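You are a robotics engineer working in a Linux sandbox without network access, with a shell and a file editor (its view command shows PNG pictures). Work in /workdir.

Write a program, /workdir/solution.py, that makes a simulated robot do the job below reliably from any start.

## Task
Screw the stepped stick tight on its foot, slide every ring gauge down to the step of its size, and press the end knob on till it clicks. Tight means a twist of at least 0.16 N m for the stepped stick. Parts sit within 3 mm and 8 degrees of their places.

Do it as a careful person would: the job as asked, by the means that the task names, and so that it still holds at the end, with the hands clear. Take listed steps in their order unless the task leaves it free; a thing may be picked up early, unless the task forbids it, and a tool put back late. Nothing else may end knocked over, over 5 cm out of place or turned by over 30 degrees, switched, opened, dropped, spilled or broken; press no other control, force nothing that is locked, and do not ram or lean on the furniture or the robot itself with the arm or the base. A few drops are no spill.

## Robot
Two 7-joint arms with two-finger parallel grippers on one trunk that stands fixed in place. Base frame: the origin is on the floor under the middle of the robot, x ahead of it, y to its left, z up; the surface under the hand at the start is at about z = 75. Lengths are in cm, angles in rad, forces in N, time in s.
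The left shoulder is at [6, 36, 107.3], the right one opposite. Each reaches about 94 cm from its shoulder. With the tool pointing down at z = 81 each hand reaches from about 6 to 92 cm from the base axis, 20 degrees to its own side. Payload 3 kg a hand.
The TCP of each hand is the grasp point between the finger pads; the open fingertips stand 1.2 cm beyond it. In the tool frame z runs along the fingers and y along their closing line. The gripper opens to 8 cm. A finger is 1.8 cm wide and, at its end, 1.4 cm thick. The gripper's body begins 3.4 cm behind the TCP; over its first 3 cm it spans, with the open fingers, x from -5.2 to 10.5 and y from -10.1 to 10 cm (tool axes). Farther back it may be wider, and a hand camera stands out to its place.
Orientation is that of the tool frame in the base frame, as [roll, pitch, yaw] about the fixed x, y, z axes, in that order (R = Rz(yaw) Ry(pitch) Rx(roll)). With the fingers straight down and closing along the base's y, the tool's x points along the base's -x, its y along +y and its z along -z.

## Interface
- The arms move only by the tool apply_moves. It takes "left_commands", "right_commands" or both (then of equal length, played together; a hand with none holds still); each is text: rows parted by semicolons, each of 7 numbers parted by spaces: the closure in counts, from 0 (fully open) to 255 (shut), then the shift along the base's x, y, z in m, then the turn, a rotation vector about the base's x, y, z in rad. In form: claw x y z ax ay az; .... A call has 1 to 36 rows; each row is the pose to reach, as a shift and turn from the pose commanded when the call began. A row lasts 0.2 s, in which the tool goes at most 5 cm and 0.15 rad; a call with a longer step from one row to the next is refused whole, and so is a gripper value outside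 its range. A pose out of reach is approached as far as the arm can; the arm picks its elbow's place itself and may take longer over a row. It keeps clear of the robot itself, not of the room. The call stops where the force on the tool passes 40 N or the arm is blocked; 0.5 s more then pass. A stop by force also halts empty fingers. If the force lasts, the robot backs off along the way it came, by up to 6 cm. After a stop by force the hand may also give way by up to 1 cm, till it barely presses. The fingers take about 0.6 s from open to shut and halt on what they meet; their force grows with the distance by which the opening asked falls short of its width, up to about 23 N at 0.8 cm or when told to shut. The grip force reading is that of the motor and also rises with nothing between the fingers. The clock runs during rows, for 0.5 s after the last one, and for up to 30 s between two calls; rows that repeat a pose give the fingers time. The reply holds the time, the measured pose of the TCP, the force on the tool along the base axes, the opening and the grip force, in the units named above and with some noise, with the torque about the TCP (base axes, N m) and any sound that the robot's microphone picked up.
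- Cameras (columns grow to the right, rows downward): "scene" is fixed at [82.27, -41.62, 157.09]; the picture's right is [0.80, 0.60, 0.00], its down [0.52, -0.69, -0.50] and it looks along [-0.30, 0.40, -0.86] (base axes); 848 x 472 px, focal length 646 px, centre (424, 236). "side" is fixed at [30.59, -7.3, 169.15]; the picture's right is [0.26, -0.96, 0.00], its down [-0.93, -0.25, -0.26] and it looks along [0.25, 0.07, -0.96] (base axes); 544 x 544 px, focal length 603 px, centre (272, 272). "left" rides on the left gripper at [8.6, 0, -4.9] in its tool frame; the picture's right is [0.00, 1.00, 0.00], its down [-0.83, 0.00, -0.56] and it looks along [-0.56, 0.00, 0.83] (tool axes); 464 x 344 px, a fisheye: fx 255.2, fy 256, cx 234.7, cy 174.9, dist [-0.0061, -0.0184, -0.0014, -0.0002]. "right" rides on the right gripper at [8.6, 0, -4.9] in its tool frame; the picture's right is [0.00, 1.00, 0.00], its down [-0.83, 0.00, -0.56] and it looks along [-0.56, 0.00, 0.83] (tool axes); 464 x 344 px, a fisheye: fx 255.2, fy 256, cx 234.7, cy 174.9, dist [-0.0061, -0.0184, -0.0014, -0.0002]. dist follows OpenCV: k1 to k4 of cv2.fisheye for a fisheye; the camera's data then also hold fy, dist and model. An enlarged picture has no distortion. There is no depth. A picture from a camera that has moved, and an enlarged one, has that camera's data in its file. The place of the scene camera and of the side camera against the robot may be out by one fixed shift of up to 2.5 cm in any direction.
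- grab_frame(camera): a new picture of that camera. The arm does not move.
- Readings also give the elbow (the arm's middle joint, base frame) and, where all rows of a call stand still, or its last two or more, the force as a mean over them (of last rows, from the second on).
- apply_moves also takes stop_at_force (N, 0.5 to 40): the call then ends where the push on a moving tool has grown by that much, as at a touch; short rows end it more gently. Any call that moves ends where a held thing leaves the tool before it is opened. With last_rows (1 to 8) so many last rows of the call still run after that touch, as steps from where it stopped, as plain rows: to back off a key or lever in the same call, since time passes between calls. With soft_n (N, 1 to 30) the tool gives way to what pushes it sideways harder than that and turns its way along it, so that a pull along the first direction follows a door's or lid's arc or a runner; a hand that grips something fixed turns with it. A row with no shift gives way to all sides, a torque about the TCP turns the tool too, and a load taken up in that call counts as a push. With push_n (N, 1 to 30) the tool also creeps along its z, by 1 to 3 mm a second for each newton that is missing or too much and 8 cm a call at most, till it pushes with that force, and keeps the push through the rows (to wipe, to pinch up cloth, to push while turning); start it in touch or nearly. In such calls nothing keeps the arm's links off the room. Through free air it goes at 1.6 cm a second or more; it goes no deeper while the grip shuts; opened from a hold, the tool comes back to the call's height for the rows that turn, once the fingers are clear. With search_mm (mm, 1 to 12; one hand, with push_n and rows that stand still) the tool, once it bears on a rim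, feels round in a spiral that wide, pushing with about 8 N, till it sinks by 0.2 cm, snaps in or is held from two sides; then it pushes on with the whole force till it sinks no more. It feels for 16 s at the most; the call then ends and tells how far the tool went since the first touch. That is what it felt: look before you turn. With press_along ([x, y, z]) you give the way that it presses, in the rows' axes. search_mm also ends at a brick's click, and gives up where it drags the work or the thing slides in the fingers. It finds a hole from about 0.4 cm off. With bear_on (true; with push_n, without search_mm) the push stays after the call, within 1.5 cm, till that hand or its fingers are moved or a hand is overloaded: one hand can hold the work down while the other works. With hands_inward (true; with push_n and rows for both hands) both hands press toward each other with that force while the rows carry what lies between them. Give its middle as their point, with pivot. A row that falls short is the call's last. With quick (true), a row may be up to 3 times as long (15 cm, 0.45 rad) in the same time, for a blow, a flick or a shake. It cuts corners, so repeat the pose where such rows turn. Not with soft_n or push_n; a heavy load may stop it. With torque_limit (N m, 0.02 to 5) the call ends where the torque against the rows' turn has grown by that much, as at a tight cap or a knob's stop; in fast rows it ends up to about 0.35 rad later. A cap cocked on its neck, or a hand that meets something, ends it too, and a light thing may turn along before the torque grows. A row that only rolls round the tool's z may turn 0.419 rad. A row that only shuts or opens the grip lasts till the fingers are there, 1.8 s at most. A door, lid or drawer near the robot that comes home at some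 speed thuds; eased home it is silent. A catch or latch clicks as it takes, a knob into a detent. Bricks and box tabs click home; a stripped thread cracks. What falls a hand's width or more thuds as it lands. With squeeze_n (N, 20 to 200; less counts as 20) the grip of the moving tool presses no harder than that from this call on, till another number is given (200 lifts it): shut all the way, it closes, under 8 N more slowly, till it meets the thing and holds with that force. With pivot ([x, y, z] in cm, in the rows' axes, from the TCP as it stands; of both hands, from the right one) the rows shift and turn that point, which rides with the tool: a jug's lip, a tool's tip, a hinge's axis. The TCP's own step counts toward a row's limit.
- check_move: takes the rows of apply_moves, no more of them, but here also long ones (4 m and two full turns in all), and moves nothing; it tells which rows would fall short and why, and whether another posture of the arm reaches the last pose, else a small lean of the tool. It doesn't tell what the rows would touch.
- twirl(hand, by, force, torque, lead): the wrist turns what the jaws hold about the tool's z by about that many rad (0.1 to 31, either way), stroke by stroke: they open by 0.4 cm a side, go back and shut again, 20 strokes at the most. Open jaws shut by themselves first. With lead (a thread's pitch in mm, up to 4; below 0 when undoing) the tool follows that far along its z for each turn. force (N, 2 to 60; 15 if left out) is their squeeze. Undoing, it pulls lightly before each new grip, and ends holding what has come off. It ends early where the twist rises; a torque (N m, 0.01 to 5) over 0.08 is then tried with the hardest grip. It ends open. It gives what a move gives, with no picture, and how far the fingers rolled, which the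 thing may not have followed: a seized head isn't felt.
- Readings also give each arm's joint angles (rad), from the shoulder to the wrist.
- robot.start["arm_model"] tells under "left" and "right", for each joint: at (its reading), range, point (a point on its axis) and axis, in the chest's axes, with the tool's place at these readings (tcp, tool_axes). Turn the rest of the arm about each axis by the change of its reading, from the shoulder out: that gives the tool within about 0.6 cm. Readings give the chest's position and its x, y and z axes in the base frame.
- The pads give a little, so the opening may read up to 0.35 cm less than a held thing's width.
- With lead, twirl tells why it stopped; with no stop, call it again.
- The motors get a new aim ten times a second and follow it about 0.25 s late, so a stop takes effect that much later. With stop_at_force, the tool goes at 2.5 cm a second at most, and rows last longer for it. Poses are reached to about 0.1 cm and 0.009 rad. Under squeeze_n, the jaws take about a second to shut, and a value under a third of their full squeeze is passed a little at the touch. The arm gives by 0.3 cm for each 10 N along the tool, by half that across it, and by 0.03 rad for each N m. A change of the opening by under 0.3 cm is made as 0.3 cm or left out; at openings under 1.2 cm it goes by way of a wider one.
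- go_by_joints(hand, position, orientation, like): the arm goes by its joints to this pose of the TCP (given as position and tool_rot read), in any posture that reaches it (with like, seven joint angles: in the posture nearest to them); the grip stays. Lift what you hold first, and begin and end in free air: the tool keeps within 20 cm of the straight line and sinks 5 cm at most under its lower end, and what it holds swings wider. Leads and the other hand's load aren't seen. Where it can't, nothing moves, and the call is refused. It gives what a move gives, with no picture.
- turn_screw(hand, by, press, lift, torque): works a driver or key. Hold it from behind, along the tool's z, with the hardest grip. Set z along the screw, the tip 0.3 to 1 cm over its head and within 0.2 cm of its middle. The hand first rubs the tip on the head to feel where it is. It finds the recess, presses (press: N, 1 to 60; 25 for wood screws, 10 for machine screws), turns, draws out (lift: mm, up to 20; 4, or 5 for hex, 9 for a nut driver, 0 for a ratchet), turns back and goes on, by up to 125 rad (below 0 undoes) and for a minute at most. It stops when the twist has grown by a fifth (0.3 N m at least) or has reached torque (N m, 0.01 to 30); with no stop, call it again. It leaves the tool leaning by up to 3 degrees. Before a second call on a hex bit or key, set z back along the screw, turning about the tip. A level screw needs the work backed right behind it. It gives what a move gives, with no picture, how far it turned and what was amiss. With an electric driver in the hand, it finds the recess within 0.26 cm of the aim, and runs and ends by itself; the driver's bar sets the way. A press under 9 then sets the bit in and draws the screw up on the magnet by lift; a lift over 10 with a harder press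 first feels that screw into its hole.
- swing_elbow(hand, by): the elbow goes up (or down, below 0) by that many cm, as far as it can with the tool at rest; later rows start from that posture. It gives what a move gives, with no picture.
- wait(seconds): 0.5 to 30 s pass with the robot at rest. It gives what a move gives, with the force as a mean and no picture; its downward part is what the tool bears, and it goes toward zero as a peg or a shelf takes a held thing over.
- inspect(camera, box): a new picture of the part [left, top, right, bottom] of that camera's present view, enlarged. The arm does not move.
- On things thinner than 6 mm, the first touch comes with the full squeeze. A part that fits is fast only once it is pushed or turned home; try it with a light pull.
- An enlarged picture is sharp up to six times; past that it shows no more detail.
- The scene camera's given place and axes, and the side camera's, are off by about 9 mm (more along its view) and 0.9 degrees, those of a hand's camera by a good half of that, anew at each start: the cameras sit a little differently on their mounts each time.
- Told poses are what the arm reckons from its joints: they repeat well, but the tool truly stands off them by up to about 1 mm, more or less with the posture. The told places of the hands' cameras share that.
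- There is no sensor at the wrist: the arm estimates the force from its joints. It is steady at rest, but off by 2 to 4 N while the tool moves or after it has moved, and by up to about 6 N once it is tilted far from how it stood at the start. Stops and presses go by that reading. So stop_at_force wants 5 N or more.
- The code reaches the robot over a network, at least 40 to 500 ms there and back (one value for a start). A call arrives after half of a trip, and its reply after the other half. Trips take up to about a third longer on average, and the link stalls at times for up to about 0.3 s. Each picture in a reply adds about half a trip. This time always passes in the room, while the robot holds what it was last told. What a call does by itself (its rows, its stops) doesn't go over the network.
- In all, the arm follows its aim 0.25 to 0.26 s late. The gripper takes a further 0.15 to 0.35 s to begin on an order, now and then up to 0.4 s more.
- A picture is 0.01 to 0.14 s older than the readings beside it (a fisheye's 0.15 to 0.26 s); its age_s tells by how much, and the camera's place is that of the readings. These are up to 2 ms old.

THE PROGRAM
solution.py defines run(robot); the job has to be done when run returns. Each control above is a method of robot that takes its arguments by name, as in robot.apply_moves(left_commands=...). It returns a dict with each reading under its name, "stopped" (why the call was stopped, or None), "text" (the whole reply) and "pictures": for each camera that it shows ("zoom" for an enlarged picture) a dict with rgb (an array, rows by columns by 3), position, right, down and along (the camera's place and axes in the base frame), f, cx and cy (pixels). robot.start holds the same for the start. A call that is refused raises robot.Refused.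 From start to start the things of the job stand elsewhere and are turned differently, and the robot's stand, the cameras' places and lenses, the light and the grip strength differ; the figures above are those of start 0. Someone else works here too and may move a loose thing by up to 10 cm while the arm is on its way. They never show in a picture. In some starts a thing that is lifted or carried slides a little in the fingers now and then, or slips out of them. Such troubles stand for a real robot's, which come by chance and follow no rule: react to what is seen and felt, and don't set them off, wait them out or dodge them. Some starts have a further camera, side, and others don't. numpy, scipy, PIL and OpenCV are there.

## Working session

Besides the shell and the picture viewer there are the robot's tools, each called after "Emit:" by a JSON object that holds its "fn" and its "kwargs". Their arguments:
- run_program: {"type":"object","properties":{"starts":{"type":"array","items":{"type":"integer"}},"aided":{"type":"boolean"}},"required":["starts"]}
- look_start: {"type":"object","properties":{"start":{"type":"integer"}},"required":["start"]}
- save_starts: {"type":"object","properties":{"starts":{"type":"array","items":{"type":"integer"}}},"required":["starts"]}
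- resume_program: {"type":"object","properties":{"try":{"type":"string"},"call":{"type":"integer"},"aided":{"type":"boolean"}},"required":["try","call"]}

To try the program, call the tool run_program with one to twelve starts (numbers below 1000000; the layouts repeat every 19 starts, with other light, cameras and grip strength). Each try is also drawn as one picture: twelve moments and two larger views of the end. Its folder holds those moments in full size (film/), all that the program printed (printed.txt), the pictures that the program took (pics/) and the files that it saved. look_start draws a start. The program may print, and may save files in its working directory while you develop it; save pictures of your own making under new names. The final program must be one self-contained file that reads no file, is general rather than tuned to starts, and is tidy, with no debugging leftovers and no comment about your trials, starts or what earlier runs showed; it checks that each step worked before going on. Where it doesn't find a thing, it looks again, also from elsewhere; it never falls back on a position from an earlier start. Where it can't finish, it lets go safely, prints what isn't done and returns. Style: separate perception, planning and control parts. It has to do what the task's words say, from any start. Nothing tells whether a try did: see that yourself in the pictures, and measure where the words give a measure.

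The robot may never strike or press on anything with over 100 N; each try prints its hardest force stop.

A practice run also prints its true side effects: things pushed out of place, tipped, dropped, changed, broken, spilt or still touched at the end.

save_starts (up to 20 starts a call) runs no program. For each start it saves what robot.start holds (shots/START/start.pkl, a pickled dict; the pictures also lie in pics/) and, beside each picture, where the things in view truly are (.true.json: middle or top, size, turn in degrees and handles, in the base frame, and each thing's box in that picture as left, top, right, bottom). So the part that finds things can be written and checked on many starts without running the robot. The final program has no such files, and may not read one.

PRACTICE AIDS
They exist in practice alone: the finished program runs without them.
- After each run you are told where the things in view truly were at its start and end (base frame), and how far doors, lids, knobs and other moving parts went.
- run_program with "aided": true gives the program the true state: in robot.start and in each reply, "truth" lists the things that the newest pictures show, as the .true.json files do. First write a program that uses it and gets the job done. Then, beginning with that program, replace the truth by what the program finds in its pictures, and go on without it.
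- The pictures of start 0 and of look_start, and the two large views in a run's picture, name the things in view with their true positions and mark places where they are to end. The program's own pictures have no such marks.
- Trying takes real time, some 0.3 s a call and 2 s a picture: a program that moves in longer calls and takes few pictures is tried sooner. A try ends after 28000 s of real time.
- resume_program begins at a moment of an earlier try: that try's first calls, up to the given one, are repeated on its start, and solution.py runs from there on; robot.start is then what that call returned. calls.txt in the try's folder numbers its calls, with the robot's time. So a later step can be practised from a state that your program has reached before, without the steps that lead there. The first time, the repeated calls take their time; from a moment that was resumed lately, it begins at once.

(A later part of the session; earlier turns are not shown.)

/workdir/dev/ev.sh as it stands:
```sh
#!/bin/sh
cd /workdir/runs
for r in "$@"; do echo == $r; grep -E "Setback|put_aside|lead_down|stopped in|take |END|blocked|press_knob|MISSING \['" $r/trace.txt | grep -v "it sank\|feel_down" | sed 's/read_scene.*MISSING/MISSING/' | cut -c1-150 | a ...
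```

```bash
cd /workdir/dev; cat p9_job.py
```

```text
# ======================================================================================================
# The job
# ======================================================================================================

STATIONS = [(58, 19, 115), (52, 8, 113), (64, 27, 116)]
NUDGES = [(0, 0, 0), (0, 0, 0), (0.14, 0, 0), (-0.14, 0, 0), (0, 0.14, 0), (0, -0.14, 0)]
SEATED = 0.25
KNOB_PRESS = 22
MOST_SETBACKS_IN_A_ROW, MOST_STEPS = 8, 90


class Job:
    """The state of the work, and its steps. A step may end early, when it has only made room for itself."""

    def __init__(self, robot):
        self.arms = [Arm(robot, "left"), Arm(robot, "right")]
        self.scene, self.shunned, self.cleared = None, [], set()
        self.calibrated = self.up_to_date = self.tight = self.clicked = False
        self.setbacks = 0

    # ---- Moving about --------------------------------------------------------------------------------

    def surroundings(self, arm):
        """The relief that an arm must keep clear of, and the points of its hand and its load."""
        relief = self.scene.relief() if self.scene else unseen_relief(max(53.5, abs(arm.pose.p[1]) + 13))
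        return relief, hand_cloud(round(arm.width, 1), arm.load)

    def reach(self, arm, goal, beyond=()):
        """Take an arm to a pose over all that is in the way, if it can go there and on along a further path."""
        relief, cloud = self.surroundings(arm)
        for path in routes(arm.pose, goal, relief, cloud):
            legs = plan_legs(arm, relief, cloud, path, beyond)
            if not legs:
                continue
            if goal is not arm.parking:
                for other in self.arms:
                    if other is not arm:
                        self.park(other)
            if arm.can_follow([*path, *beyond]):
                for posture, leg in legs:
                    if posture is not None:
                        arm.take_posture(posture)
                    arm.follow(leg)
                return True
        return False

    def go(self, arm, goals, then_down=0.0):
        """Take an arm to the first of these poses that it can reach and go down from."""
        if not any(self.reach(arm, goal, poses_between(goal, goal.shifted(-then_down * UP))) for goal in goals):
            raise Setback(f"the {arm.hand} arm finds no way")

    def park(self, arm):
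        if not arm.parked:
            self.go(arm, [arm.parking])
            self.raise_elbow(arm)
            arm.parked = True

    def raise_elbow(self, arm):
        arm.take_posture(next(swivels(arm.kinematics, *self.surroundings(arm), arm.joints), arm.joints))

    def straighten(self, arm):
        """An elbow wanders as the arm works. Bring it back up, with the hand well over everything."""
        if not arm.parked and elbow_astray(arm) > 9.0:
            self.reach(arm, arm.pose.shifted(max(TABLE + 30 - arm.pose.p[2], 0) * UP))
            for _ in range(2):
                self.raise_elbow(arm)

    def working_first(self):
        return sorted(self.arms, key=lambda arm: arm.parked)

    def in_turn(self, choices):
        """The choices, with another one first after each setback."""
        return choices[self.setbacks:] + choices[:self.setbacks]

    # ---- Looking -------------------------------------------------------------------------------------

    def photograph(self, arm):
        """Pictures from a station above the table: those that cover it, and close-ups of all that may be a part."""
        x, y, z = STATIONS[max(self.setbacks - 1, 0) % len(STATIONS)]
        below = np.array([x, arm.side * y, TABLE])
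        self.go(arm, [Pose(below + (z - TABLE) * UP, tool_axes(0.0, np.radians(24)))])
        arm.set_fingers(shut=True)
        wide = arm.picture_of(below, 50)
        arm.mount.cast = colour_cast(wide)
        covering = [wide, *(arm.picture_of(below + (ahead, left, 0), 15) for ahead in (-10, 19) for left in (-14, 14))]
        overview = Overview(covering)
        foot = self.scene.foot if self.calibrated else guess_foot([overview])
        sought = LOOSE[len(self.scene.stand):] if self.calibrated else LOOSE
        roughs = [rough for shape in sought for rough in guess(overview, shape, foot)] if foot else []
        close_ups = [arm.picture_of(rough.middle, rough.shape.length / 2 + 2.5) for rough in roughs]
        arm.open()
        return covering, close_ups

    def calibrate(self):
        """Find the errors of both hands' cameras and the foot's exact place, from views of the foot."""
        places = {}
        for arm in self.working_first():
            views = []
            for pose in calibration_views(self.scene, arm):
                if self.reach(arm, pose):
                    arm.rest()
                    views.append(arm.picture_of(self.scene.foot.at(1.0), 7.0))
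            foot, share = fit_part(self.scene.foot, views, (1.5, 1.0, *CLOSE_IN[:5], 0.08), LEVEL, mount=arm.mount)
            if len(views) < 3 or share < 0.4:
                raise Setback(f"the {arm.hand} camera does not show the foot well")
            self.scene.foot, places[arm] = foot, foot.origin
        self.scene.foot = Part(FOOT, np.mean(list(places.values()), axis=0), UP)
        for arm, place in places.items():
            arm.mount.offset = self.scene.foot.origin - place
        self.calibrated = True

    def survey(self):
        """Look over the whole table and find everything anew."""
        if self.calibrated:
            self.recheck_stand()
        stations = [self.photograph(arm) for arm in self.working_first()]
        if not self.calibrated:
            self.scene = rough_scene(stations)
            if not self.scene:
                raise Setback("the foot is not to be seen")
            self.calibrate()
        self.scene = read_scene(stations, self.scene.foot, self.scene.stand)
        self.up_to_date = True

    def view_stand(self):
        """A picture of the stand from the side."""
        arm = self.working_first()[0]
        self.go(arm, self.in_turn(side_views(self.scene, arm)))
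        arm.open(max(arm.opening, 4.0))
        return arm.picture_of(self.scene.foot.at(9.0), 7.5)

    def look_on_stick(self, shape):
        """See whether a ring or the knob is on the stick, and how high."""
        scene = self.scene
        part, share = find_on_stick(self.view_stand(), shape, scene.stand[0])
        scene.stand = [other for other in scene.stand if other.shape is not shape]
        if share > 0.25:
            scene.stand.append(replace(scene.place_of(shape), origin=scene.foot.at(part.origin[2] - TABLE)))
        return share > 0.25

    def recheck_stand(self):
        """After a setback the stick may have fallen off the stud, or a part may have dropped onto the stick."""
        scene = self.scene
        if self.tight:
            self.look_on_stick(next((ring for ring in RINGS if scene.over_seat(ring) > SEATED), KNOB))
            return
        scene.stand = [scene.place_of(STICK)]
        if stick_on_foot(self.view_stand(), scene) is None:
            scene.stand = []

    def look_again(self, arm, part):
        """A close look at a loose part, which may have been moved; from two places if one leaves a doubt."""
        radius, others, here = part.shape.length / 2 + 1.6, self.scene.parts(part.shape), arm.pose
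        views = [arm.picture_of(part.middle, radius)]
        seen, share = find_again(part, views[0], others)
        if share < least_share(part.shape):
            raise Setback(f"the {part.shape.name} is not where it was")
        aside = here.shifted(3.0 * UP - 6.0 * level(here.swing_and_twist()[1]))
        if needs_second_look(seen, share, self.scene.ground) and self.reach(arm, aside):
            arm.rest()
            views.append(arm.picture_of(seen.middle, radius))
            self.go(arm, [here])
            seen = best_of([fit_near(seen, views, self.scene.ground, others), (seen, least_share(seen.shape))])[0]
        if seen.shape.bore and seen.axis @ part.axis < -0.9:
            seen = seen.flipped()
        self.scene.loose[part.shape] = seen
        return seen

    def look_in_hand(self, arm):
        """See how a part sits in the hand. Gives the pictures, which also show what is right under it."""
        arm.rest()
        held = arm.load.carried_by(arm.pose)
        views = ([arm.picture_of(held.at(8.0), 4.5), arm.picture_of(held.origin, 5.5)] if held.shape is STICK
                 else [arm.picture_of(held.at(-0.6), 3.2)])
        held, share = find_in_hand(held, views, arm.pose.R[:, 1])
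        if share < (0.42 if held.shape is STICK else 0.25):
            raise Setback(f"the {held.shape.name} is not in the hand as it should be")
        arm.load = as_held(held, arm.pose)
        return views

    # ---- Taking and setting down ---------------------------------------------------------------------

    def loose(self, shape):
        if shape not in self.scene.loose:
            raise Setback(f"the {shape.name} is not to be seen")
        return self.scene.loose[shape]

    def grasps(self, part, **wishes):
        return plan_grasps(self.scene, self.arms, part, shunned=self.shunned, **wishes)[:16]

    def take(self, grasps):
        """Take a part by the first grasp in reach. Gives that grasp, or None if a close look calls for a new plan."""
        self.straighten(grasps[0].arm)
        for grasp in grasps:
            above = grasp.pose.shifted((3.5 + 0.6 * grasp.part.shape.length) * UP)
            if self.reach(grasp.arm, above, poses_between(above, grasp.pose)):
                break
        else:
            self.shunned += grasps[:1]
            raise Setback("no grasp is in reach")
        arm = grasp.arm
        arm.open(grasp.opening)
        part = self.look_again(arm, grasp.part)
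        shift = (part.frame.to_world(grasp.part.frame.to_local(grasp.pose.p)) - grasp.pose.p
                 if part.shape is STICK and part.lies else part.middle - grasp.part.middle)
        if np.linalg.norm(shift / (0.35, 0.35, 0.2)) > 1 or angle_between(part.axis, grasp.part.axis) > 0.25:
            return None
        grasp = replace(grasp, part=part, pose=grasp.pose.shifted(shift * (1, 1, 0)))
        self.shunned.append(grasp)
        arm.go_straight(grasp.pose.shifted(2.0 * UP), step=1.5)
        if not arm.ease_to(grasp.pose):
            raise Setback(f"the hand met something on its way to the {part.shape.name}")
        arm.grip(*grasp.widths)
        self.shunned.pop()
        arm.load = as_held(self.scene.loose.pop(part.shape), arm.pose)
        return replace(grasp, pose=arm.pose)

    def set_down(self, arm):
        """Lay what an arm holds on a free spot."""
        poses = plan_setting_down(self.scene, arm, arm.load, arm.opening)
        self.go(arm, [pose.shifted(2.0 * UP) for pose in poses], then_down=2.0)
        arm.rise(-2.0, step=0.3, touch=6)
        part = at_rest(arm.load.carried_by(arm.pose))
        arm.open()
        arm.rise(3.5 + 0.6 * part.shape.length, step=1.5)
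        self.look_again(arm, part)

    def put_aside(self, part):
        """Move a part to a free spot; if it is hemmed in, the nearest neighbour that isn't."""
        def distance(other):
            points = other.frame.to_world(other.shape.sparse_surface)
            return 0.0 if other is part else np.linalg.norm(points - part.middle, axis=1).min()

        for other in sorted(self.scene.loose.values(), key=distance):
            if distance(other) > 10:
                break
            grasps = self.grasps(other, grip=STICK_BALANCE if other.shape is STICK and other.lies else None)
            if not grasps and other.lies and other.shape is not STICK:
                grasps = self.grasps(other, askew=True)
            if grasps:
                grasp = self.take(grasps)
                if grasp:
                    grasp.arm.rise(2.0, step=0.7)
                    self.set_down(grasp.arm)
                return
        raise Setback(f"the hand has no room to take the {part.shape.name}")

    def aim(self, arm, gap, nudge):
        """Bring what an arm holds in line with the stand, a gap over it, by what its camera shows of both."""
        scene, shape = self.scene, arm.load.shape
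        top = scene.stand[0] if scene.stand else scene.foot
        target = scene.place_of(shape).at(entry_height(scene, shape) + gap)
        for _ in range(4):
            views = self.look_in_hand(arm)
            held = arm.load.carried_by(arm.pose)
            seen = target + axis_as_seen(top, views, [held, *scene.stand[1:]]) + nudge
            axes = turn_onto(held.axis, UP) @ arm.pose.R
            arm.go_straight(Pose(seen - axes @ arm.load.origin, axes), step=0.5)
            if np.linalg.norm((seen - held.origin)[:2]) < 0.25 and held.tilt < (0.02 if shape is STICK else 0.1):
                return

    def insert(self, arm, least, most):
        """Lower what an arm holds onto the stand, till it comes to rest between two heights over its place."""
        scene, shape = self.scene, arm.load.shape
        entry = entry_height(scene, shape)
        self.go(arm, plan_hovering(scene, arm, arm.load, arm.opening, 1.8), then_down=entry + 1.8)
        for nudge in NUDGES if shape is STICK else NUDGES[:3]:
            self.aim(arm, 1.2, nudge)
            over, lowest = plan_lowering(scene, arm.pose, arm.load, arm.opening)
            if shape.bore:
                arm.rise(max(lowest, 0.08) - over, step=0.4, touch=8)
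            elif shape is KNOB:
                arm.rise(entry + 0.4 - over, step=0.4, touch=6)
                arm.feel_down(KNOB_PRESS)
            else:
                arm.rise(-over, step=0.15, touch=6)
            over = plan_lowering(scene, arm.pose, arm.load, arm.opening)[0]
            if least < over < most or (shape is KNOB and arm.heard_click):
                return
            arm.rise(entry + 1.2 - over, step=1.0)
        raise Setback(f"the {shape.name} does not go on")

    # ---- The steps -----------------------------------------------------------------------------------

    def in_the_way(self):
        """A part that must leave the foot's side while the hand can still get there, or None."""
        scene = self.scene
        built = replace(scene, stand=[scene.place_of(STICK)], loose={})
        near = sorted((part for part in scene.loose.values() if part.shape is not STICK and scene.off_foot(part) < 14),
                      key=scene.off_foot)
        for part in near:
            if part.shape in self.cleared:
                continue
            grasps = plan_grasps(built, self.arms, part, best_tilt(part.shape))[:8]
            if scene.off_foot(part) < 7.0 or not any(g.cost < 3.2 and can_be_seated(built, g) for g in grasps):
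                return part
            self.cleared.add(part.shape)
        return near[0] if near and not plan_tightening(scene, self.arms) else None

    def mount_stick(self):
        """Stand the stick on the foot's stud."""
        scene, stick, obstacle = self.scene, self.loose(STICK), self.in_the_way()
        grasps = [] if obstacle else [grasp for grasp in self.grasps(stick) if can_be_erected(scene, grasp)]
        if not grasps:
            return self.put_aside(obstacle or stick)
        grasp = self.take(grasps)
        if not grasp:
            return
        arm = grasp.arm
        if stick.lies:
            self.erect(grasp)
        arm.rise(2.0, step=0.7)
        self.insert(arm, 0.25, 0.8)
        arm.open()
        scene.stand.append(scene.place_of(STICK))

    def erect(self, grasp):
        """Raise the top of the lying stick, so that it swings upright between the pads; if it doesn't, lay it back."""
        arm, path, grip = grasp.arm, erecting_path(grasp), np.mean(STICK.grip)
        hinge = arm.load.at(grip)
        arm.follow(path)
        arm.load = Part(STICK, arm.pose.to_world(hinge) - grip * UP, UP).seen_from(arm.pose)
        try:
            self.look_in_hand(arm)
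        except Setback:
            arm.follow([*path[::-1], grasp.pose], touch=15)
            arm.open()
            raise

    def screw_stick(self):
        """Spin the stick down its thread by the top step, then tighten it by the collar."""
        for attempt in range(3):
            rise = stick_on_foot(self.view_stand(), self.scene)
            if rise is None:
                raise Setback("the stick does not stand on the foot")
            if rise < 0.17:
                return self.tighten_collar()
            if attempt < 2:
                self.spin_down(rise)
        raise Setback("the stick does not go down its thread")

    def spin_down(self, rise):
        arm, grip = self.working_first()[0], self.scene.place_of(STICK).at(rise + np.mean(STICK.grip) + 0.3)
        self.go(arm, [Pose(grip + 3.5 * UP, tool_axes(heading * arm.side, 0.0)) for heading in (1.5, 0.5, 2.5)], 4.0)
        arm.open(3.0)
        arm.rise(-3.5, step=0.5, touch=6)
        for _ in range(2):
            arm.twirl(np.pi * (10 * rise / THREAD_PITCH_MM + 1.3))
        arm.open()

    def tighten_collar(self):
        """Turn the collar with the hardest grip till the fingers slip on it, which takes well over the twist asked."""
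        for arm, stroke in self.in_turn(plan_tightening(self.scene, self.arms)):
            above = stroke[0].shifted((STICK.length + 1.0) * UP)
            if self.reach(arm, above, [*poses_between(above, stroke[0]), *stroke]):
                break
        else:
            raise Setback("the collar is out of reach")
        stick = self.scene.stand[0]
        arm.open(COLLAR_OPENING)
        if not arm.ease_to(stroke[0]):
            raise Setback("the hand met something on its way to the collar")
        views = []
        for strokes_made in range(10):
            arm.go_straight(stroke[0])
            arm.rest()
            views.append(arm.picture_of(stick.at(4.0), 3.0))
            if strokes_made >= 2 and not has_turned(*views[-2:], stick):
                self.tight = True
                return
            arm.grip(2 * STICK.radius - 0.4, 2 * STICK.radius + 0.3)
            arm.follow(stroke[1:])
            arm.open()
            arm.follow(pose.shifted(0.6 * UP) for pose in stroke[::-1])
        raise Setback("the stick goes on turning")

    def fetch(self, shape):
        """Take a ring or the knob so that it can go to its place. Gives the arm, or None if room was made instead."""
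        part = self.loose(shape)
        grasps = [grasp for grasp in self.grasps(part, tilt=best_tilt(shape)) if can_be_seated(self.scene, grasp)]
        grasp = self.take(grasps) if grasps else self.put_aside(part)
        if grasp:
            grasp.arm.rise(2.0, step=0.7)
            return grasp.arm
        return None

    def slide_on_ring(self, ring):
        if self.scene.over_seat(ring) < np.inf:
            return self.lead_down(ring)
        arm = self.fetch(ring)
        if arm:
            self.insert(arm, -0.8, entry_height(self.scene, ring) - 0.7)
            arm.open()
            if not self.look_on_stick(ring):
                raise Setback(f"the {ring.name} is not on the stick")

    def lead_down(self, ring):
        """Take hold of a ring that hangs cocked above its step, from side after side till it goes down."""
        scene, arm, held, opening = self.scene, self.working_first()[0], threading_hold(ring), 2 * ring.radius + 1.2
        for turned in (0.0, -arm.side, arm.side):
            self.go(arm, plan_hovering(scene, arm, held, opening, 1.8, turned), entry_height(scene, ring) + 1.8)
            arm.open(opening)
            over, lowest = plan_lowering(scene, arm.pose, held, opening)
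            hold = max(scene.over_seat(ring), lowest + 0.15)
            arm.rise(hold - over, step=0.5, touch=8)
            arm.set_fingers(shut=True)
            arm.rise(max(lowest, 0.08) - hold, step=0.2, touch=12)
            arm.open()
            if self.look_on_stick(ring) and scene.over_seat(ring) <= SEATED:
                return
            if scene.over_seat(ring) == np.inf:
                break
        raise Setback(f"the {ring.name} does not go down to its step")

    def put_on_knob(self):
        arm = self.fetch(KNOB)
        if not arm:
            return
        arm.heard_click = False
        try:
            self.insert(arm, -0.8, 0.45)
            arm.open()
        finally:
            self.clicked = arm.heard_click
        if not self.look_on_stick(KNOB):
            raise Setback("the knob is not on the stick")

    def press_knob(self):
        """Press on the knob's top with the shut fingers."""
        arm, top = self.working_first()[0], self.scene.place_of(KNOB).at(KNOB.length + 1.2)
        self.go(arm, [Pose(top + 2.0 * UP, tool_axes(heading * arm.side, 0.0)) for heading in (1.5, 0.0, 3.0)], 2.0)
        arm.heard_click = False
        arm.set_fingers(shut=True)
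        arm.rise(-3.2, step=0.12, touch=28)
        arm.rise(4.0, step=1.0)
        self.look_on_stick(KNOB)
        self.clicked = arm.heard_click or self.scene.over_seat(KNOB) < 0.1
        if not self.clicked:
            raise Setback("the knob does not click")

    # ---- The course of the work ----------------------------------------------------------------------

    def remaining(self):
        """What isn't done yet, in its order: the words for each step, and the step."""
        over = {shape: self.scene.over_seat(shape) if self.scene else np.inf for shape in LOOSE}
        steps = [(over[STICK] == np.inf, "standing the stepped stick on its foot", self.mount_stick),
                 (not self.tight, "screwing the stepped stick tight", self.screw_stick),
                 *((over[ring] > SEATED, f"sliding down the {ring.name}", functools.partial(self.slide_on_ring, ring))
                   for ring in RINGS),
                 (over[KNOB] == np.inf, "putting on the end knob", self.put_on_knob),
                 (not self.clicked, "pressing the end knob till it clicks", self.press_knob)]
        return [(words, step) for left, words, step in steps if left]

    def let_go(self, arm):
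        """Free the hand without dropping anything, and lift it clear."""
        arm.rest()
        if arm.load and arm.width > 0.5:
            with contextlib.suppress(Setback):
                self.set_down(arm)
        if arm.load and arm.width > 0.5:
            arm.rise(TABLE - arm.pose.p[2], step=0.5, touch=6)
        arm.open()
        arm.rise(max(TABLE + 22 - arm.pose.p[2], 0.0), step=2.0)

    def recover(self):
        self.up_to_date = False
        for arm in self.arms:
            if not arm.parked:
                with contextlib.suppress(Setback):
                    self.let_go(arm)

    def work(self):
        fewest_left = len(self.remaining())
        for _ in range(MOST_STEPS):
            if not self.remaining() or self.setbacks >= MOST_SETBACKS_IN_A_ROW:
                return
            try:
                step = self.remaining()[0][1] if self.up_to_date else self.survey
                step()
            except Setback as setback:
                print(f"Setback: {setback}.")
                self.setbacks += 1
                self.recover()
            if len(self.remaining()) < fewest_left:
                fewest_left, self.setbacks = len(self.remaining()), 0

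    def finish(self):
        """Bring both hands clear and say how the work stands."""
        if self.remaining():
            self.recover()
        for arm in self.arms:
            with contextlib.suppress(Setback):
                self.park(arm)
        left = ", ".join(words for words, _ in self.remaining())
        print(f"Not done: {left}." if left else "Done: the stick is tight, and the rings and the knob are on.")


def run(robot):
    job = Job(robot)
    try:
        job.work()
    finally:
        job.finish()
```

```bash
cd /workdir/dev; cat p7_plan.py p8_arm.py
```

```text
# ======================================================================================================
# Planning
# ======================================================================================================

HEADINGS = np.radians(np.arange(-180, 180, 10))
MOST_DROP = 3.5
THREADING_TILT = np.radians(38)


def stacked(poses):
    return np.array([pose.p for pose in poses]), np.array([pose.R for pose in poses])


def by_cost(cost, count):
    """The indices of the lowest finite costs, the lowest first."""
    return [k for k in np.argsort(cost)[:count] if np.isfinite(cost[k])]


def strain(arm, places, rotations):
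    """A cost for N tool poses that grows toward the limits of the arm's reach, and is infinite beyond."""
    joints, reached = arm.kinematics.elbow_up(places, rotations)
    return np.where(reached, 5 * np.maximum(0.45 - arm.kinematics.slack(joints), 0), np.inf)


def off_easy_heading(arm, headings):
    """How far headings are from the one at which the hand points away from its own shoulder."""
    return np.abs(wrap(headings + 0.35 * arm.side))


def hand_cloud(opening, load=None):
    """Points on the whole hand and on what it holds."""
    held = [load.frame.to_world(load.shape.sparse_surface)] if load else []
    return np.vstack([HAND_BODY, finger_points(opening, 0.1), *held])


def is_clear(relief, poses, cloud, margin=1.0):
    places, rotations = stacked(poses)
    return bool(np.all(relief.lowest(places, rotations, cloud, margin) + 0.2 < places[:, 2]))


def forearm_is_clear(kinematics, relief, postures):
    """For each posture whether the elbow and the forearm keep off the walls and all that is on the table."""
    _, _, joints, axes = kinematics.forward(postures)
    elbow, wrist, inward = joints[:, 3], joints[:, 4], -np.sign(kinematics.shoulder[1]) * axes[:, 5]
    middles = np.stack([*np.linspace(elbow, wrist, len(FOREARM) - 1), wrist + BESIDE_WRIST * inward], axis=1)
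    lower_half = unit(np.vstack([circle(1.0, 8), circle(1.0, 8) - UP, -UP]))
    points = middles[:, :, None] + FOREARM[:, None, None] * lower_half - UP
    return np.all(relief.top_under(points, 2.6) < points[..., 2], axis=(1, 2))


def elbow_astray(arm):
    """How far an arm's elbow is from where it would be if it were right up."""
    kinematics = arm.kinematics
    usual = kinematics.elbow_up(*kinematics.forward(arm.joints)[:2])[0][0]
    return float(np.linalg.norm(np.subtract(*kinematics.forward([usual, arm.joints])[2][:, 3])))


def swivels(kinematics, relief, cloud, joints):
    """The postures that an arm can change to with the hand and the forearm clear, the most usual first.

    There are none while the first and the third joint are in line."""
    if abs(joints[1]) < 0.1:
        return
    for posture in kinematics.swivelled(joints):
        between = np.linspace(joints, posture, 7)
        sway = [Pose(p, R) for p, R in zip(*kinematics.forward(between)[:2])]
        if is_clear(relief, sway, cloud) and forearm_is_clear(kinematics, relief, between[2:]).all():
            yield posture


def plan_legs(arm, relief, cloud, path, beyond):
    """A path in legs that keep the forearm clear, also on a further path; or None.

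    Each leg comes with the posture that the arm is to take before it, if it is to change."""
    kinematics, whole = arm.kinematics, [*path, *beyond]
    postures = kinematics.along(arm.joints, whole)
    if postures is None:
        return None
    clear = forearm_is_clear(kinematics, relief, postures)
    if not forearm_is_clear(kinematics, relief, arm.joints)[0]:
        # From a tight place the arm needs a few steps to get away.
        clear[:min(np.argmax(clear), 6)] = True
    if clear.all():
        return [(None, path)]
    latest, plans = min(np.argmin(clear), len(path)), []
    for cut in {latest, latest * 2 // 3, latest // 3, 0}:
        for posture in swivels(kinematics, relief, cloud, postures[cut - 1] if cut else arm.joints):
            after = kinematics.along(posture, whole[cut:])
            if after is not None and forearm_is_clear(kinematics, relief, after).all():
                plans.append((abs([posture, *after][-1][2]), [(None, path[:cut]), (posture, path[cut:])]))
                break
    return min(plans, key=lambda plan: plan[0])[1] if plans else None


def routes(start, goal, relief, cloud):
    """Paths from one pose to another that rise just clear of what lies between, the best first."""
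    for margin, laps in itertools.product((1.6, 0.8), (0, 1, -1)):
        places, rotations = stacked([start, *poses_between(start, goal, laps, step=1.5, step_angle=0.06)])
        needed = ndimage.maximum_filter1d(relief.lowest(places, rotations, cloud, margin) + margin, 5)
        z = np.maximum(places[:, 2], needed)
        places[:, 2] = np.minimum(np.maximum.accumulate(z), np.maximum.accumulate(z[::-1])[::-1])
        if z.max() < TABLE + 60:
            kept = [0, *range(0, len(z) - 1, 2), -1, -1]
            corners = [start, *(Pose(places[k], rotations[k]) for k in kept), goal]
            yield [pose for a, b in zip(corners, corners[1:]) for pose in poses_between(a, b, step=3.2)]


def looking_at(arm, point, heading, tilt, distance, off_middle=0.0):
    """The tool pose at which the arm's camera sees a point from a distance."""
    axes = tool_axes(np.radians(heading), np.radians(tilt))
    camera = axes @ arm.camera.R
    return Pose(point - unit(camera[:, 2] + off_middle * camera[:, 0]) * distance - axes @ arm.camera.p, axes)


def side_views(scene, arm):
    """Poses from which the arm's camera sees the whole stand from the side."""
    poses = [looking_at(arm, scene.foot.at(9.0), arm.side * heading, tilt, 20.0)
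             for tilt in (-20, -8) for heading in (100, 140, 180, 60)]
    return [pose for pose in poses if is_clear(scene.relief(), [pose], hand_cloud(8.0))]


def calibration_views(scene, arm):
    """Poses that show the foot from near and far and from several sides."""
    poses = [looking_at(arm, scene.foot.at(1.0), arm.side * heading, *rest) for heading, *rest in
             [(0, 34, 32), (0, 34, 18), (30, 45, 20, 0.25), (90, 10, 19, -0.3), (180, 0, 20), (180, 0, 30, 0.3)]]
    return [pose for pose in poses if is_clear(scene.relief(), [pose], hand_cloud(0.0), margin=2.0)]


def held_tilt(held):
    """The tilt that the tool has when the part it holds is upright."""
    return float(np.arctan2(held.axis[0], -held.axis[2]))


def as_held(part, pose):
    """A part in the frame of the tool. A ring is the same either way up, and is taken the way that suits."""
    held = part.seen_from(pose)
    return held.flipped() if part.shape.bore and not -1.3 < held_tilt(held) <= np.pi - 1.3 else held


@dataclass(frozen=True)
class Grasp:
    """A way to take a part: the tool's pose, the fingers' opening, and the least and most width that they shut to."""
    arm: "Arm"
    part: Part
    pose: Pose
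    opening: float
    widths: tuple
    cost: float

    @property
    def held(self):
        return as_held(self.part, self.pose)


def grasp_poses(part, grip, closing, fingers, reliefs, margin):
    """Tool poses with the pads on a stretch of the part and the hand clear, and a cost for each.

    closing holds the lines that the fingers may close along; the reliefs are those without and with the part."""
    down = unit(closing * closing[:, 2:] - UP)
    plumb = np.stack([np.cross(closing, down), closing, down], axis=-1)
    tilts, shifts = np.array(list(itertools.product((-14, 0, 12, 24, 32, 38), (0.0, -0.35, 0.35)))).T
    rotations = (plumb[:, None] @ turn(np.outer(np.radians(tilts), [0, 1, 0]))).reshape(-1, 3, 3)
    places = (part.at(np.mean(grip)) + 0.3 * UP + shifts[:, None] * plumb[:, None, :, 0]).reshape(-1, 3)
    if grip is STICK.grip:
        # Near the pads' corner, so that the shoulder of the next step passes their edge as the stick swings.
        toward_collar = -rotations[:, :, 0] * np.sign(rotations[:, :, 0] @ part.axis)[:, None] * part.lies
        places = part.at(np.mean(grip)) - 0.37 * toward_collar - 0.62 * rotations[:, :, 2]
    places[:, 2] = np.max([places[:, 2], reliefs[0].lowest(places, rotations, fingers, margin) + 0.18,
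                           reliefs[1].lowest(places, rotations, HAND_BODY, margin + 0.6) + 0.1], axis=0)
    line = part.at(np.linspace(*grip, 12)[:, None])
    overlap = on_pads((line - places[:, None]) @ rotations).mean(axis=1)
    cost = 3 * (1 - overlap) + np.tile(np.abs(shifts), len(plumb)) + 2 * np.abs(rotations[:, 2, 1])
    good = overlap > (0.9 if part.shape is STICK else 0.4)
    return places[good], rotations[good], cost[good]


def best_tilt(shape):
    """A ring is best held aslant, so that the stick passes the hand."""
    return THREADING_TILT if shape.bore else 0.0


def plan_grasps(scene, arms, part, tilt=0.0, grip=None, shunned=(), askew=False):
    """Ways to take a part from above, the best first. Those like the shunned ones come late.

    The fingers close square to the part's axis, or askew along any level line, which will do for moving it."""
    shape, grip, grasps = part.shape, grip or part.shape.grip, []
    reliefs, width = (scene.relief(shape), scene.relief()), 2 * shape.radius_at(np.mean(grip))
    closing, narrowest = circle(1.0, 72 if abs(part.axis[2]) < 0.5 else 36) @ part.frame.R.T, width
    if askew:
        closing, narrowest, width = circle(1.0, 36), min(width, shape.length), np.hypot(width, shape.length)
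    closing = closing[np.abs(closing[:, 2]) < 0.45]
    widths = narrowest - 0.4, width + (0.12 if shape is STICK else 0.3)
    for play, margin, risk in ((1.2, 0.4, 0.0), (0.7, 0.2, 1.0), (0.7, 0.0, 2.5)):
        fingers = finger_points(width + play, narrowest)
        places, rotations, cost = grasp_poses(part, grip, closing, fingers, reliefs, margin)
        if not len(cost):
            continue
        poses = [Pose(p, R) for p, R in zip(places, rotations)]
        tilts = (np.arcsin(rotations[:, 2, 0]) if shape is STICK or askew
                 else np.array([held_tilt(as_held(part, pose)) for pose in poses]))
        cost += risk + 2.5 * np.abs(tilts - tilt)
        for failed in shunned:
            if failed.part.shape is shape:
                cost += 2.0 * np.abs(rotations[:, :, 1] @ failed.pose.R[:, 1]) ** 8
        for arm in arms:
            far_side = np.maximum(-arm.side * part.middle[1] / 15 + 0.5, 0)
            total = (cost + far_side + 0.2 * off_easy_heading(arm, np.arctan2(rotations[:, 1, 0], rotations[:, 0, 0]))
                     + np.maximum(strain(arm, places, rotations), strain(arm, places + 8 * UP, rotations)))
            grasps += [Grasp(arm, part, poses[k], width + play, widths, total[k]) for k in by_cost(total, 25)]
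    return sorted(grasps, key=lambda grasp: grasp.cost)


def upright_axes(held, headings):
    """The tool's axes at these headings that hold a part upright."""
    axes = tool_axes(0.0, held_tilt(held))
    return turn(np.multiply.outer(headings, UP)) @ turn_onto(axes @ held.axis, UP) @ axes


def seating(scene, held, opening, headings):
    """Tool poses at these headings that hold a part in its place, and how far over each the hand must stop."""
    rotations = upright_axes(held, headings)
    places = scene.place_of(held.shape).origin - rotations @ held.origin
    relief, width = scene.relief(held.shape), 2 * held.shape.radius_at(np.mean(held.shape.grip))
    lowest = np.maximum(relief.lowest(places, rotations, HAND_BODY, 1.6, off_stand=0.2) + 0.3,
                        relief.lowest(places, rotations, finger_points(opening, width), 0.4, off_stand=0.1) + 0.1)
    return places, rotations, np.maximum(lowest - places[:, 2], 0)


def can_be_seated(scene, grasp):
    """Whether a ring or the knob can go to its place just as it is grasped."""
    drop, tilt = seating(scene, grasp.held, grasp.opening, np.zeros(1))[2][0], held_tilt(grasp.held)
    return drop < MOST_DROP and -0.3 < tilt < 1.05 if grasp.part.shape.bore else drop < 0.2 and abs(tilt) < 1.5


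def entry_height(scene, shape):
    """How far over its place a part meets the stud or the stick's tip."""
    return STUD_TOP - BOSS_TOP if shape is STICK else STICK.length - shape.seat


def plan_hovering(scene, arm, held, opening, gap, turned=0.0):
    """Poses that hold a part in line with the stand, a gap over the stud or the tip, the best first.

    The best heading is the arm's easiest, turned by so much."""
    places, rotations, drops = seating(scene, held, opening, HEADINGS)
    above = places + (entry_height(scene, held.shape) + gap) * UP
    cost = (drops + 0.5 * off_easy_heading(arm, HEADINGS - turned)
            + np.maximum(strain(arm, places, rotations), strain(arm, above, rotations)))
    return [Pose(above[k], rotations[k]) for k in by_cost(cost, 8) if drops[k] < MOST_DROP + 2]


def threading_hold(ring):
    """How a ring sits in the hand that threads it."""
    return Part(ring, np.zeros(3), UP).seen_from(Pose((RING_HEIGHT / 2 + 0.3) * UP, tool_axes(0.0, THREADING_TILT)))


def plan_lowering(scene, pose, held, opening):
    """How far over its place a held part is, and the lowest that the hand can bring it at this heading."""
    heading = np.arctan2(pose.R[1, 0], pose.R[0, 0])
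    over = pose.to_world(held.origin)[2] - scene.place_of(held.shape).origin[2]
    return over, seating(scene, held, opening, np.array([heading]))[2][0]


def erecting_path(grasp):
    """The way from a grasp of the lying stick's top step to the stick standing on its collar."""
    stick, start = grasp.part, grasp.pose
    hinge = unit(np.cross(stick.axis, UP))
    rim = stick.origin - STICK.radius * np.cross(hinge, stick.axis)
    grip = stick.at(np.mean(STICK.grip))
    lean = turn_vector(turn_onto(start.R[:, 2], -UP))
    path = []
    for share in np.linspace(0, 1, 25)[1:]:
        righted = turn(share * lean)
        place = rim + turn(share * stick.tilt * hinge) @ (grip - rim) + righted @ (start.p - grip)
        path.append(Pose(place, righted @ start.R))
    return path


def can_be_erected(scene, grasp):
    """Whether the stick stands already, or can swing upright between the pads with the hand clear all the way."""
    if not grasp.part.lies:
        return True
    return abs(grasp.pose.R[2, 1]) < 0.05 and is_clear(scene.relief(STICK), erecting_path(grasp)[2:], HAND_BODY)


def free_spots(scene, part):
    """Places on the bare table with room for the hand all around, the nearest to a part first."""
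    grid, relief = Relief.grid, scene.relief(part.shape)
    room = ndimage.distance_transform_edt(relief.heights == 0)[::5, ::5] / grid.scale - part.shape.length / 2
    spots = grid.points()[::5, ::5]
    off_foot = np.linalg.norm((spots - scene.foot.origin)[..., :2], axis=-1)
    allowed = ((spots[..., 0] > 40) & (spots[..., 0] < scene.foot.origin[0] + 3) & (np.abs(spots[..., 1]) < 36)
               & (off_foot > 13 + part.shape.length / 2) & (room > 2.0))
    cost = np.linalg.norm(spots - part.middle, axis=-1) + 12 * np.maximum(4.5 - room, 0)
    return [spots[row, column] for column, row in peaks(np.where(allowed, -cost, -999), -998, 5, 4)]


def at_rest(part):
    """How a part comes to lie when it is let go just over the bare table."""
    if part.shape is STICK and part.lies:
        return lying_stick(part, *STICK_RESTS[0])
    return Part(part.shape, np.append(part.middle[:2], TABLE), UP)


def plan_setting_down(scene, arm, held, opening):
    """Poses that lay a held part on a free spot: the stick as it is, the others as flat as the hand can."""
    now, relief = arm.pose, scene.relief(held.shape)
    heading = now.swing_and_twist()[1]
    if held.shape is STICK:
        rotations = turn(np.outer(HEADINGS - heading, UP)) @ now.R
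    else:
        rotations = tool_axes(HEADINGS, np.clip(held_tilt(held), -0.25, THREADING_TILT + 0.05))
    plans = []
    for spot in free_spots(scene, held.carried_by(now)):
        places = spot - rotations @ held.middle
        places[:, 2] = relief.lowest(places, rotations, hand_cloud(opening, held), 0.6) + 0.05
        cost = (10 * (places[:, 2] - places[:, 2].min()) + 0.3 * np.abs(wrap(HEADINGS - heading))
                + strain(arm, places, rotations))
        plans += [Pose(places[k], rotations[k]) for k in by_cost(cost, 3) if places[k, 2] < places[:, 2].min() + 0.3]
    return plans


COLLAR_OPENING = 5.0


def on_collar(foot, heading):
    """The tool pose that takes the collar with the pads' corners, leaned so that the camera passes the stick."""
    axes = turn(np.radians(11) * level(heading)) @ tool_axes(heading, np.radians(40))
    to_corner = axes @ [-np.sin(np.radians(40)), 0.0, np.cos(np.radians(40))]
    return Pose(foot.at(BOSS_TOP + 1.52) - 0.65 * to_corner - 0.25 * level(heading), axes)


def plan_tightening(scene, arms):
    """Strokes that turn the collar clockwise, each as an arm and its poses, the best first."""
    poses = [on_collar(scene.foot, heading) for heading in HEADINGS]
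    places, rotations = stacked(poses)
    relief = scene.relief(STICK)
    blocked = places[:, 2] < np.maximum(relief.lowest(places, rotations, HAND_BODY, 0.8) + 0.1,
                                        relief.lowest(places, rotations, finger_points(COLLAR_OPENING), 0.2) + 0.1)
    plans = []
    for arm in arms:
        cost = np.where(blocked, np.inf, strain(arm, places, rotations) + 0.3 * off_easy_heading(arm, HEADINGS))
        for count, shortness in ((6, 0.0), (4, 1.5)):
            worst = np.max([np.roll(cost, back) for back in range(count)], axis=0) + shortness
            plans += [(worst[k], arm, [on_collar(scene.foot, HEADINGS[k] - np.radians(2.5 * n))
                                       for n in range(4 * count - 3)]) for k in by_cost(worst, 3)]
    return [plan[1:] for plan in sorted(plans, key=lambda plan: plan[0])]

# ======================================================================================================
# Control
# ======================================================================================================

class Setback(Exception):
    """A step did not come out as planned."""


class Arm:
    """One arm with its gripper and camera. Its poses are in the frame that both arms share."""

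    FULL_OPENING = 8.0
    MOST_ROWS = 36
    SMALLEST_BOX = 78

    def __init__(self, robot, hand):
        start = robot.start
        self.robot, self.hand, self.readings = robot, hand, start
        self.side = 1 if hand == "left" else -1
        self.parking = Pose(np.array([42.0, 36.0 * self.side, 118.0]), tool_axes(np.pi, 0.0))
        self.mount = Mount()
        self.kinematics = Kinematics(start["arm_model"][hand], start["chest position"], start["chest axes"])
        self.lens = start["pictures"][hand]
        camera = camera_pose(self.lens)
        self.camera = Pose(self.pose.to_local(camera.p), self.pose.R.T @ camera.R)
        self.opening, self.load = self.FULL_OPENING, None
        self.shut = self.parked = self.heard_click = False

    def reading(self, name):
        return np.array(self.readings[f"{self.hand}_{name}"], float)

    @property
    def pose(self):
        axes = Rotation.from_euler("xyz", self.reading("tool_rot")).as_matrix()
        return Pose(self.reading("position") + self.mount.offset, axes)

    @property
    def joints(self):
        return self.reading("joint angles")

    @property
    def width(self):
        return float(self.reading("width"))

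    def call(self, control, **arguments):
        try:
            reply = getattr(self.robot, control)(**arguments)
        except self.robot.Refused as refusal:
            raise Setback(f"{control} was refused: {refusal}") from None
        self.heard_click |= any(line.startswith("heard") and ("snap" in line or "click" in line)
                                for line in reply["text"].splitlines())
        return reply

    def rows(self, path):
        """The rows for a path, as the argument of a move."""
        now, closure = self.pose, 255 if self.shut else round(255 * (1 - self.opening / self.FULL_OPENING))
        rows, last = [], np.zeros(3)
        for pose in path:
            short = turn_vector(pose.R @ now.R.T)
            last = min(short, short - 2 * np.pi * unit(short), key=lambda vector: np.linalg.norm(vector - last))
            rows.append([*(pose.p - now.p) / 100, *last])
        return {f"{self.hand}_commands": ";".join(f"{closure} " + " ".join(f"{v:.5f}" for v in row) for row in rows)}

    def can_follow(self, path):
        """Whether the robot itself finds that the arm reaches the poses of a path."""
        stride = -(-len(path) // self.MOST_ROWS)
        return "fall short" not in self.call("check_move", **self.rows(path[::-1][::stride][::-1]))["text"]

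    def follow(self, path, touch=None):
        """Go along a path. With a touch (N), stop at such a push; tells whether that happened."""
        options = {"stop_at_force": touch} if touch else {}
        path, self.parked = list(path), False
        while path:
            now = self.pose
            leg = list(itertools.takewhile(lambda pose: np.linalg.norm(turn_vector(pose.R @ now.R.T)) < 2.8,
                                           path[:self.MOST_ROWS - 1]))
            path = path[len(leg):]
            self.readings = self.call("apply_moves", **self.rows(leg + leg[-1:]), **options)
            stopped = self.readings["stopped"]
            if stopped and touch and "the force on the tool" in stopped:
                return True
            if stopped:
                raise Setback(f"the {self.hand} arm was stopped: {stopped}")
            if np.linalg.norm(self.pose.p - leg[-1].p) > 1.2:
                raise Setback(f"the {self.hand} arm fell short")
        return False

    def go_straight(self, goal, step=3.0, touch=None):
        return self.follow(poses_between(self.pose, goal, step=step), touch)

    def rise(self, height, step=3.0, touch=None):
        """Go straight up, or down if the height is below zero."""
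        return self.go_straight(self.pose.shifted(height * UP), step, touch)

    def ease_to(self, goal):
        """Go straight to a pose close by things, the last bit slowly. Tells whether the hand got there."""
        near = goal.shifted(0.6 * unit(self.pose.p - goal.p))
        path = poses_between(self.pose, near, step=0.4) + poses_between(near, goal, step=0.12)
        return not self.follow(path, touch=7) or self.pose.p[2] < goal.p[2] + 0.3

    def feel_down(self, force):
        """Go down till the load bears on something, feel around for its hole, and push it home."""
        self.readings = self.call("apply_moves", **self.rows([self.pose] * 2), push_n=force, search_mm=5,
                                  press_along=[0, 0, -1])

    def set_fingers(self, shut):
        self.shut = shut
        self.readings = self.call("apply_moves", **self.rows([self.pose] * 3))

    def open(self, opening=None):
        """Let go, and open as wide as asked or as the fingers were before they shut."""
        self.opening, self.load = opening or self.opening, None
        self.set_fingers(shut=False)

    def grip(self, least, most):
        """Shut the fingers on something whose width should lie between two bounds."""
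        self.set_fingers(shut=True)
        if not least < self.width < most:
            raise Setback(f"the fingers shut to {self.width:.1f} cm instead of {least:.1f} to {most:.1f} cm")

    def take_posture(self, joints):
        """Change to another posture with the tool at the same pose."""
        if np.abs(joints - self.joints).max() > 0.08:
            self.readings = self.call("go_by_joints", hand=self.hand, position=self.reading("position").tolist(),
                                      orientation=self.reading("tool_rot").tolist(), like=joints.tolist())
            if self.readings["stopped"] or np.abs(joints - self.joints).max() > 0.2:
                raise Setback(f"the {self.hand} arm did not take the posture asked")

    def rest(self):
        self.readings = self.call("wait", seconds=0.5)

    def twirl(self, angle):
        self.readings = self.call("twirl", hand=self.hand, by=angle, force=20, torque=0.22, lead=THREAD_PITCH_MM)

    def picture_of(self, point, radius):
        """An enlarged picture of a ball of this radius about a point."""
        pose, lens = self.pose.shifted(-self.mount.offset), self.lens
        local = self.mount.correct(Pose(pose.to_world(self.camera.p), pose.R @ self.camera.R)).to_local(point)
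        size = np.array(lens["rgb"].shape[1::-1])
        half = np.clip(lens["f"] * np.arctan2(radius, np.linalg.norm(local)), self.SMALLEST_BOX / 2, size.min() / 2)
        centre = (lens["cx"], lens["cy"]) + lens["f"] * angle_between(local, UP) * unit(local[:2])
        centre = np.clip(centre, half, size - half)
        box = np.clip(np.round([centre - half, centre + half]), 0, size).astype(int).ravel().tolist()
        zoom = self.call("inspect", camera=self.hand, box=box)["pictures"]["zoom"]
        return View(zoom["rgb"], camera_pose(zoom), zoom["f"], (zoom["cx"], zoom["cy"]), self.mount)
```

```bash
cd /workdir/dev; cat wrap.py | head -80; ./ev.sh 049_start2108 | head -60; ls ../runs/049_start2108 | head -20
```

```text
# ---- dev wrapper (not part of the final program)
import pickle as _pk, time as _tm, sys as _sys, traceback as _tb
_run=run; STOP_ON_BLOCK=True
def run(robot):
    LOG=[]; T={t['name']:t for t in robot.start.get('truth',[]) or []}; NOW=[0.0]; N=[0]; ELB={'left':[],'right':[]}; EV=[]; CALLS=[]
    np.set_printoptions(precision=2,suppress=True,linewidth=250)
    import builtins as _b; TR=open('trace.txt','w',buffering=1)
    def say(*a): _b.print('%5.0f #%d'%(NOW[0],N[0]),*a,file=TR)
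    def both(*a): _b.print(' '.join(map(str,a))[:110]); _b.print(*a,file=TR)
    globals()['print']=both
    class R:
        Refused=robot.Refused; start=robot.start
        def __getattr__(s,n):
            def f(**k):
                r=getattr(robot,n)(**k); N[0]+=1
                CALLS.append((n,k,{a:b for a,b in r.items() if a not in('pictures','truth')}))
                if 't' in r:
                    NOW[0]=r['t']
                    for h in ELB: ELB[h].append(r[h+'_elbow'])
                for t in r.get('truth',[]) or []: T[t['name']]=t
                for cam,p in (r.get('pictures') or {}).items():
                    fr=_sys._getframe(3); tag=fr.f_code.co_name
                    if tag[0]=='<': tag=fr.f_back.f_code.co_name
                    LOG.append(dict({a:b for a,b in p.items() if a!='rgb'},png=cv2.imencode('.jpg',p['rgb'][:,:,::-1],[1,97])[1],cam=k.get('camera'),tag=tag,t=NOW[0],truth=r.get('truth')))
                ex=[l for l in r['text'].split('\n') if l.startswith('heard')]
                if n=='twirl': ex=[l for l in r['text'].split('\n') if not l.startswith(('t:','left_','right_','chest'))]
                if (r.get('stopped') and 'as much as' not in r['stopped']) or ex: say('   ',n,r.get('stopped'),ex)
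                if 'blocked' in (r.get('stopped') or ''):
                    say({a:np.array(b) for a,b in r.items() if a.endswith(('position','rot','angles','elbow','force'))})
                    if STOP_ON_BLOCK: raise KeyError('blocked')
                return r
            return f
    g=globals()
    def err(p):
        t=T.get(p.shape.name)
        return '' if t is None or 'truth' not in robot.start else ' err%s tilt %.0f/%s'%(p.middle-t['centre'],np.degrees(p.tilt),t['tilt'])
    def hook(name,show):
        f=g[name]
        def w(*a,**k):
            r=f(*a,**k); EV.append((name,len(LOG),NOW[0],[(x.shape.name,x.origin,x.axis) for x in (*a,*(r if isinstance(r,tuple) else ())) if isinstance(x,Part)],{h.hand:(h.mount.error,h.mount.offset,h.mount.cast) for h in JOB[0].arms}))
            say('  ',name,'p%d'%(len(LOG)-1),show(r,*a)); return r
        g[name]=w
    mv=lambda r,p,*a:'%s %.2f moved%s tilt %.1f%s'%(p.shape.name[:6],r[1],r[0].origin-p.origin,np.degrees(r[0].tilt),err(r[0]))
    hook('find_again',mv); _fn=g['fit_near']
    def fn(r,v,*a):
        x=_fn(r,v,*a)
        if len(v)==2 and _sys._getframe(1).f_code.co_name=='look_again': say('   second look p%d'%(len(LOG)-1),mv(x,r))
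        return x
    g['fit_near']=fn
    hook('find_in_hand',mv); hook('axis_as_seen',lambda r,*a:r)
    hook('stick_on_foot',lambda r,*a:r); hook('find_on_stick',lambda r,v,s,st:'%s %.2f over %.2f%s'%(s.name[:6],r[1],r[0].origin[2]-st.origin[2]-s.seat,err(r[0])))
    hook('has_turned',lambda r,a,b,s:(r,round(float(unit(ink_on_stick(a,s).ravel())@unit(ink_on_stick(b,s).ravel())),2)))
    hook('read_scene',lambda r,*a:'foot %s '%r.foot.origin+'; '.join('%s %s %.0f'%(s.name[:4],p.middle.round(1),np.degrees(p.tilt)) for s,p in r.loose.items())+' MISSING %s'%[s.name for s in LOOSE[len(r.stand):] if s not in r.loose])
    JOB=[None]
    def meth(cls,name,before=None,after=None):
        f=getattr(cls,name)
        def w(self,*a,**k):
            if cls is Job: JOB[0]=self
            if before and not (name=='take_posture' and self.pose.p[2]>117): say(name,before(self,*a,**k))
            r=f(self,*a,**k)
            if after: say('  ',name,after(self,r,*a,**k))
            return r
        setattr(cls,name,w)
    meth(Job,'in_turn')
    for n in ('survey','mount_stick','screw_stick','tighten_collar','put_on_knob','press_knob','recover'): meth(Job,n,lambda s:'')
    meth(Job,'slide_on_ring',lambda s,r:r.name); meth(Job,'lead_down',lambda s,r:r.name); meth(Job,'put_aside',lambda s,p:p.shape.name)
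    meth(Job,'calibrate',after=lambda s,r:[(a.mount.error,a.mount.offset) for a in s.arms])
    meth(Job,'take',after=lambda s,r,gs:r and '%s h%.0f t%.0f c%.1f w%.2f z%.2f'%(r.arm.hand,np.degrees(r.pose.swing_and_twist()[1]),np.degrees(held_tilt(r.held)),r.cost,r.arm.width,r.pose.p[2]))
    meth(Job,'straighten',after=lambda s,r,a:'%.0f'%elbow_astray(a)) if 0 else None
    meth(Arm,'take_posture',lambda s,j:'' if 0 else '%s %s -> %s at %s'%(s.hand,s.joints[:3],j[:3],s.pose.p.round(0)))
    f0=Arm.rise
    def rise(self,height,step=3.0,touch=None):
        z=self.pose.p[2]; r=f0(self,height,step,touch)
        if touch or -0.3<height<0: say('     down %.2f of %.2f'%(z-self.pose.p[2],-height),'TOUCH' if r else '','F',self.reading('force'),'' if not self.load or not JOB[0].scene else 'over %.2f'%(self.pose.to_world(self.load.origin)[2]-JOB[0].scene.place_of(self.load.shape).origin[2]))
        return r
    Arm.rise=rise
    meth(Arm,'feel_down',after=lambda s,r,f:[l for l in s.readings['text'].split('\n') if 'since the first' in l or l.startswith('stopped')])
    if STOP_ON_BLOCK:
== 049_start2108
Setback: the right camera does not show the foot well.
  194 #180 put_aside end knob
  239 #187    take right h-20 t-1 c0.3 w1.82 z77.21
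Setback: the right arm finds no way.
  378 #275    take right h20 t12 c0.9 w1.10 z87.99
  983 #508 END pics 164 cpu 91 elbow ymax 53 ymin -44 zmin 108
calls.txt
film
film.png
log.pkl
pics
printed.txt
solution.py
trace.txt
```

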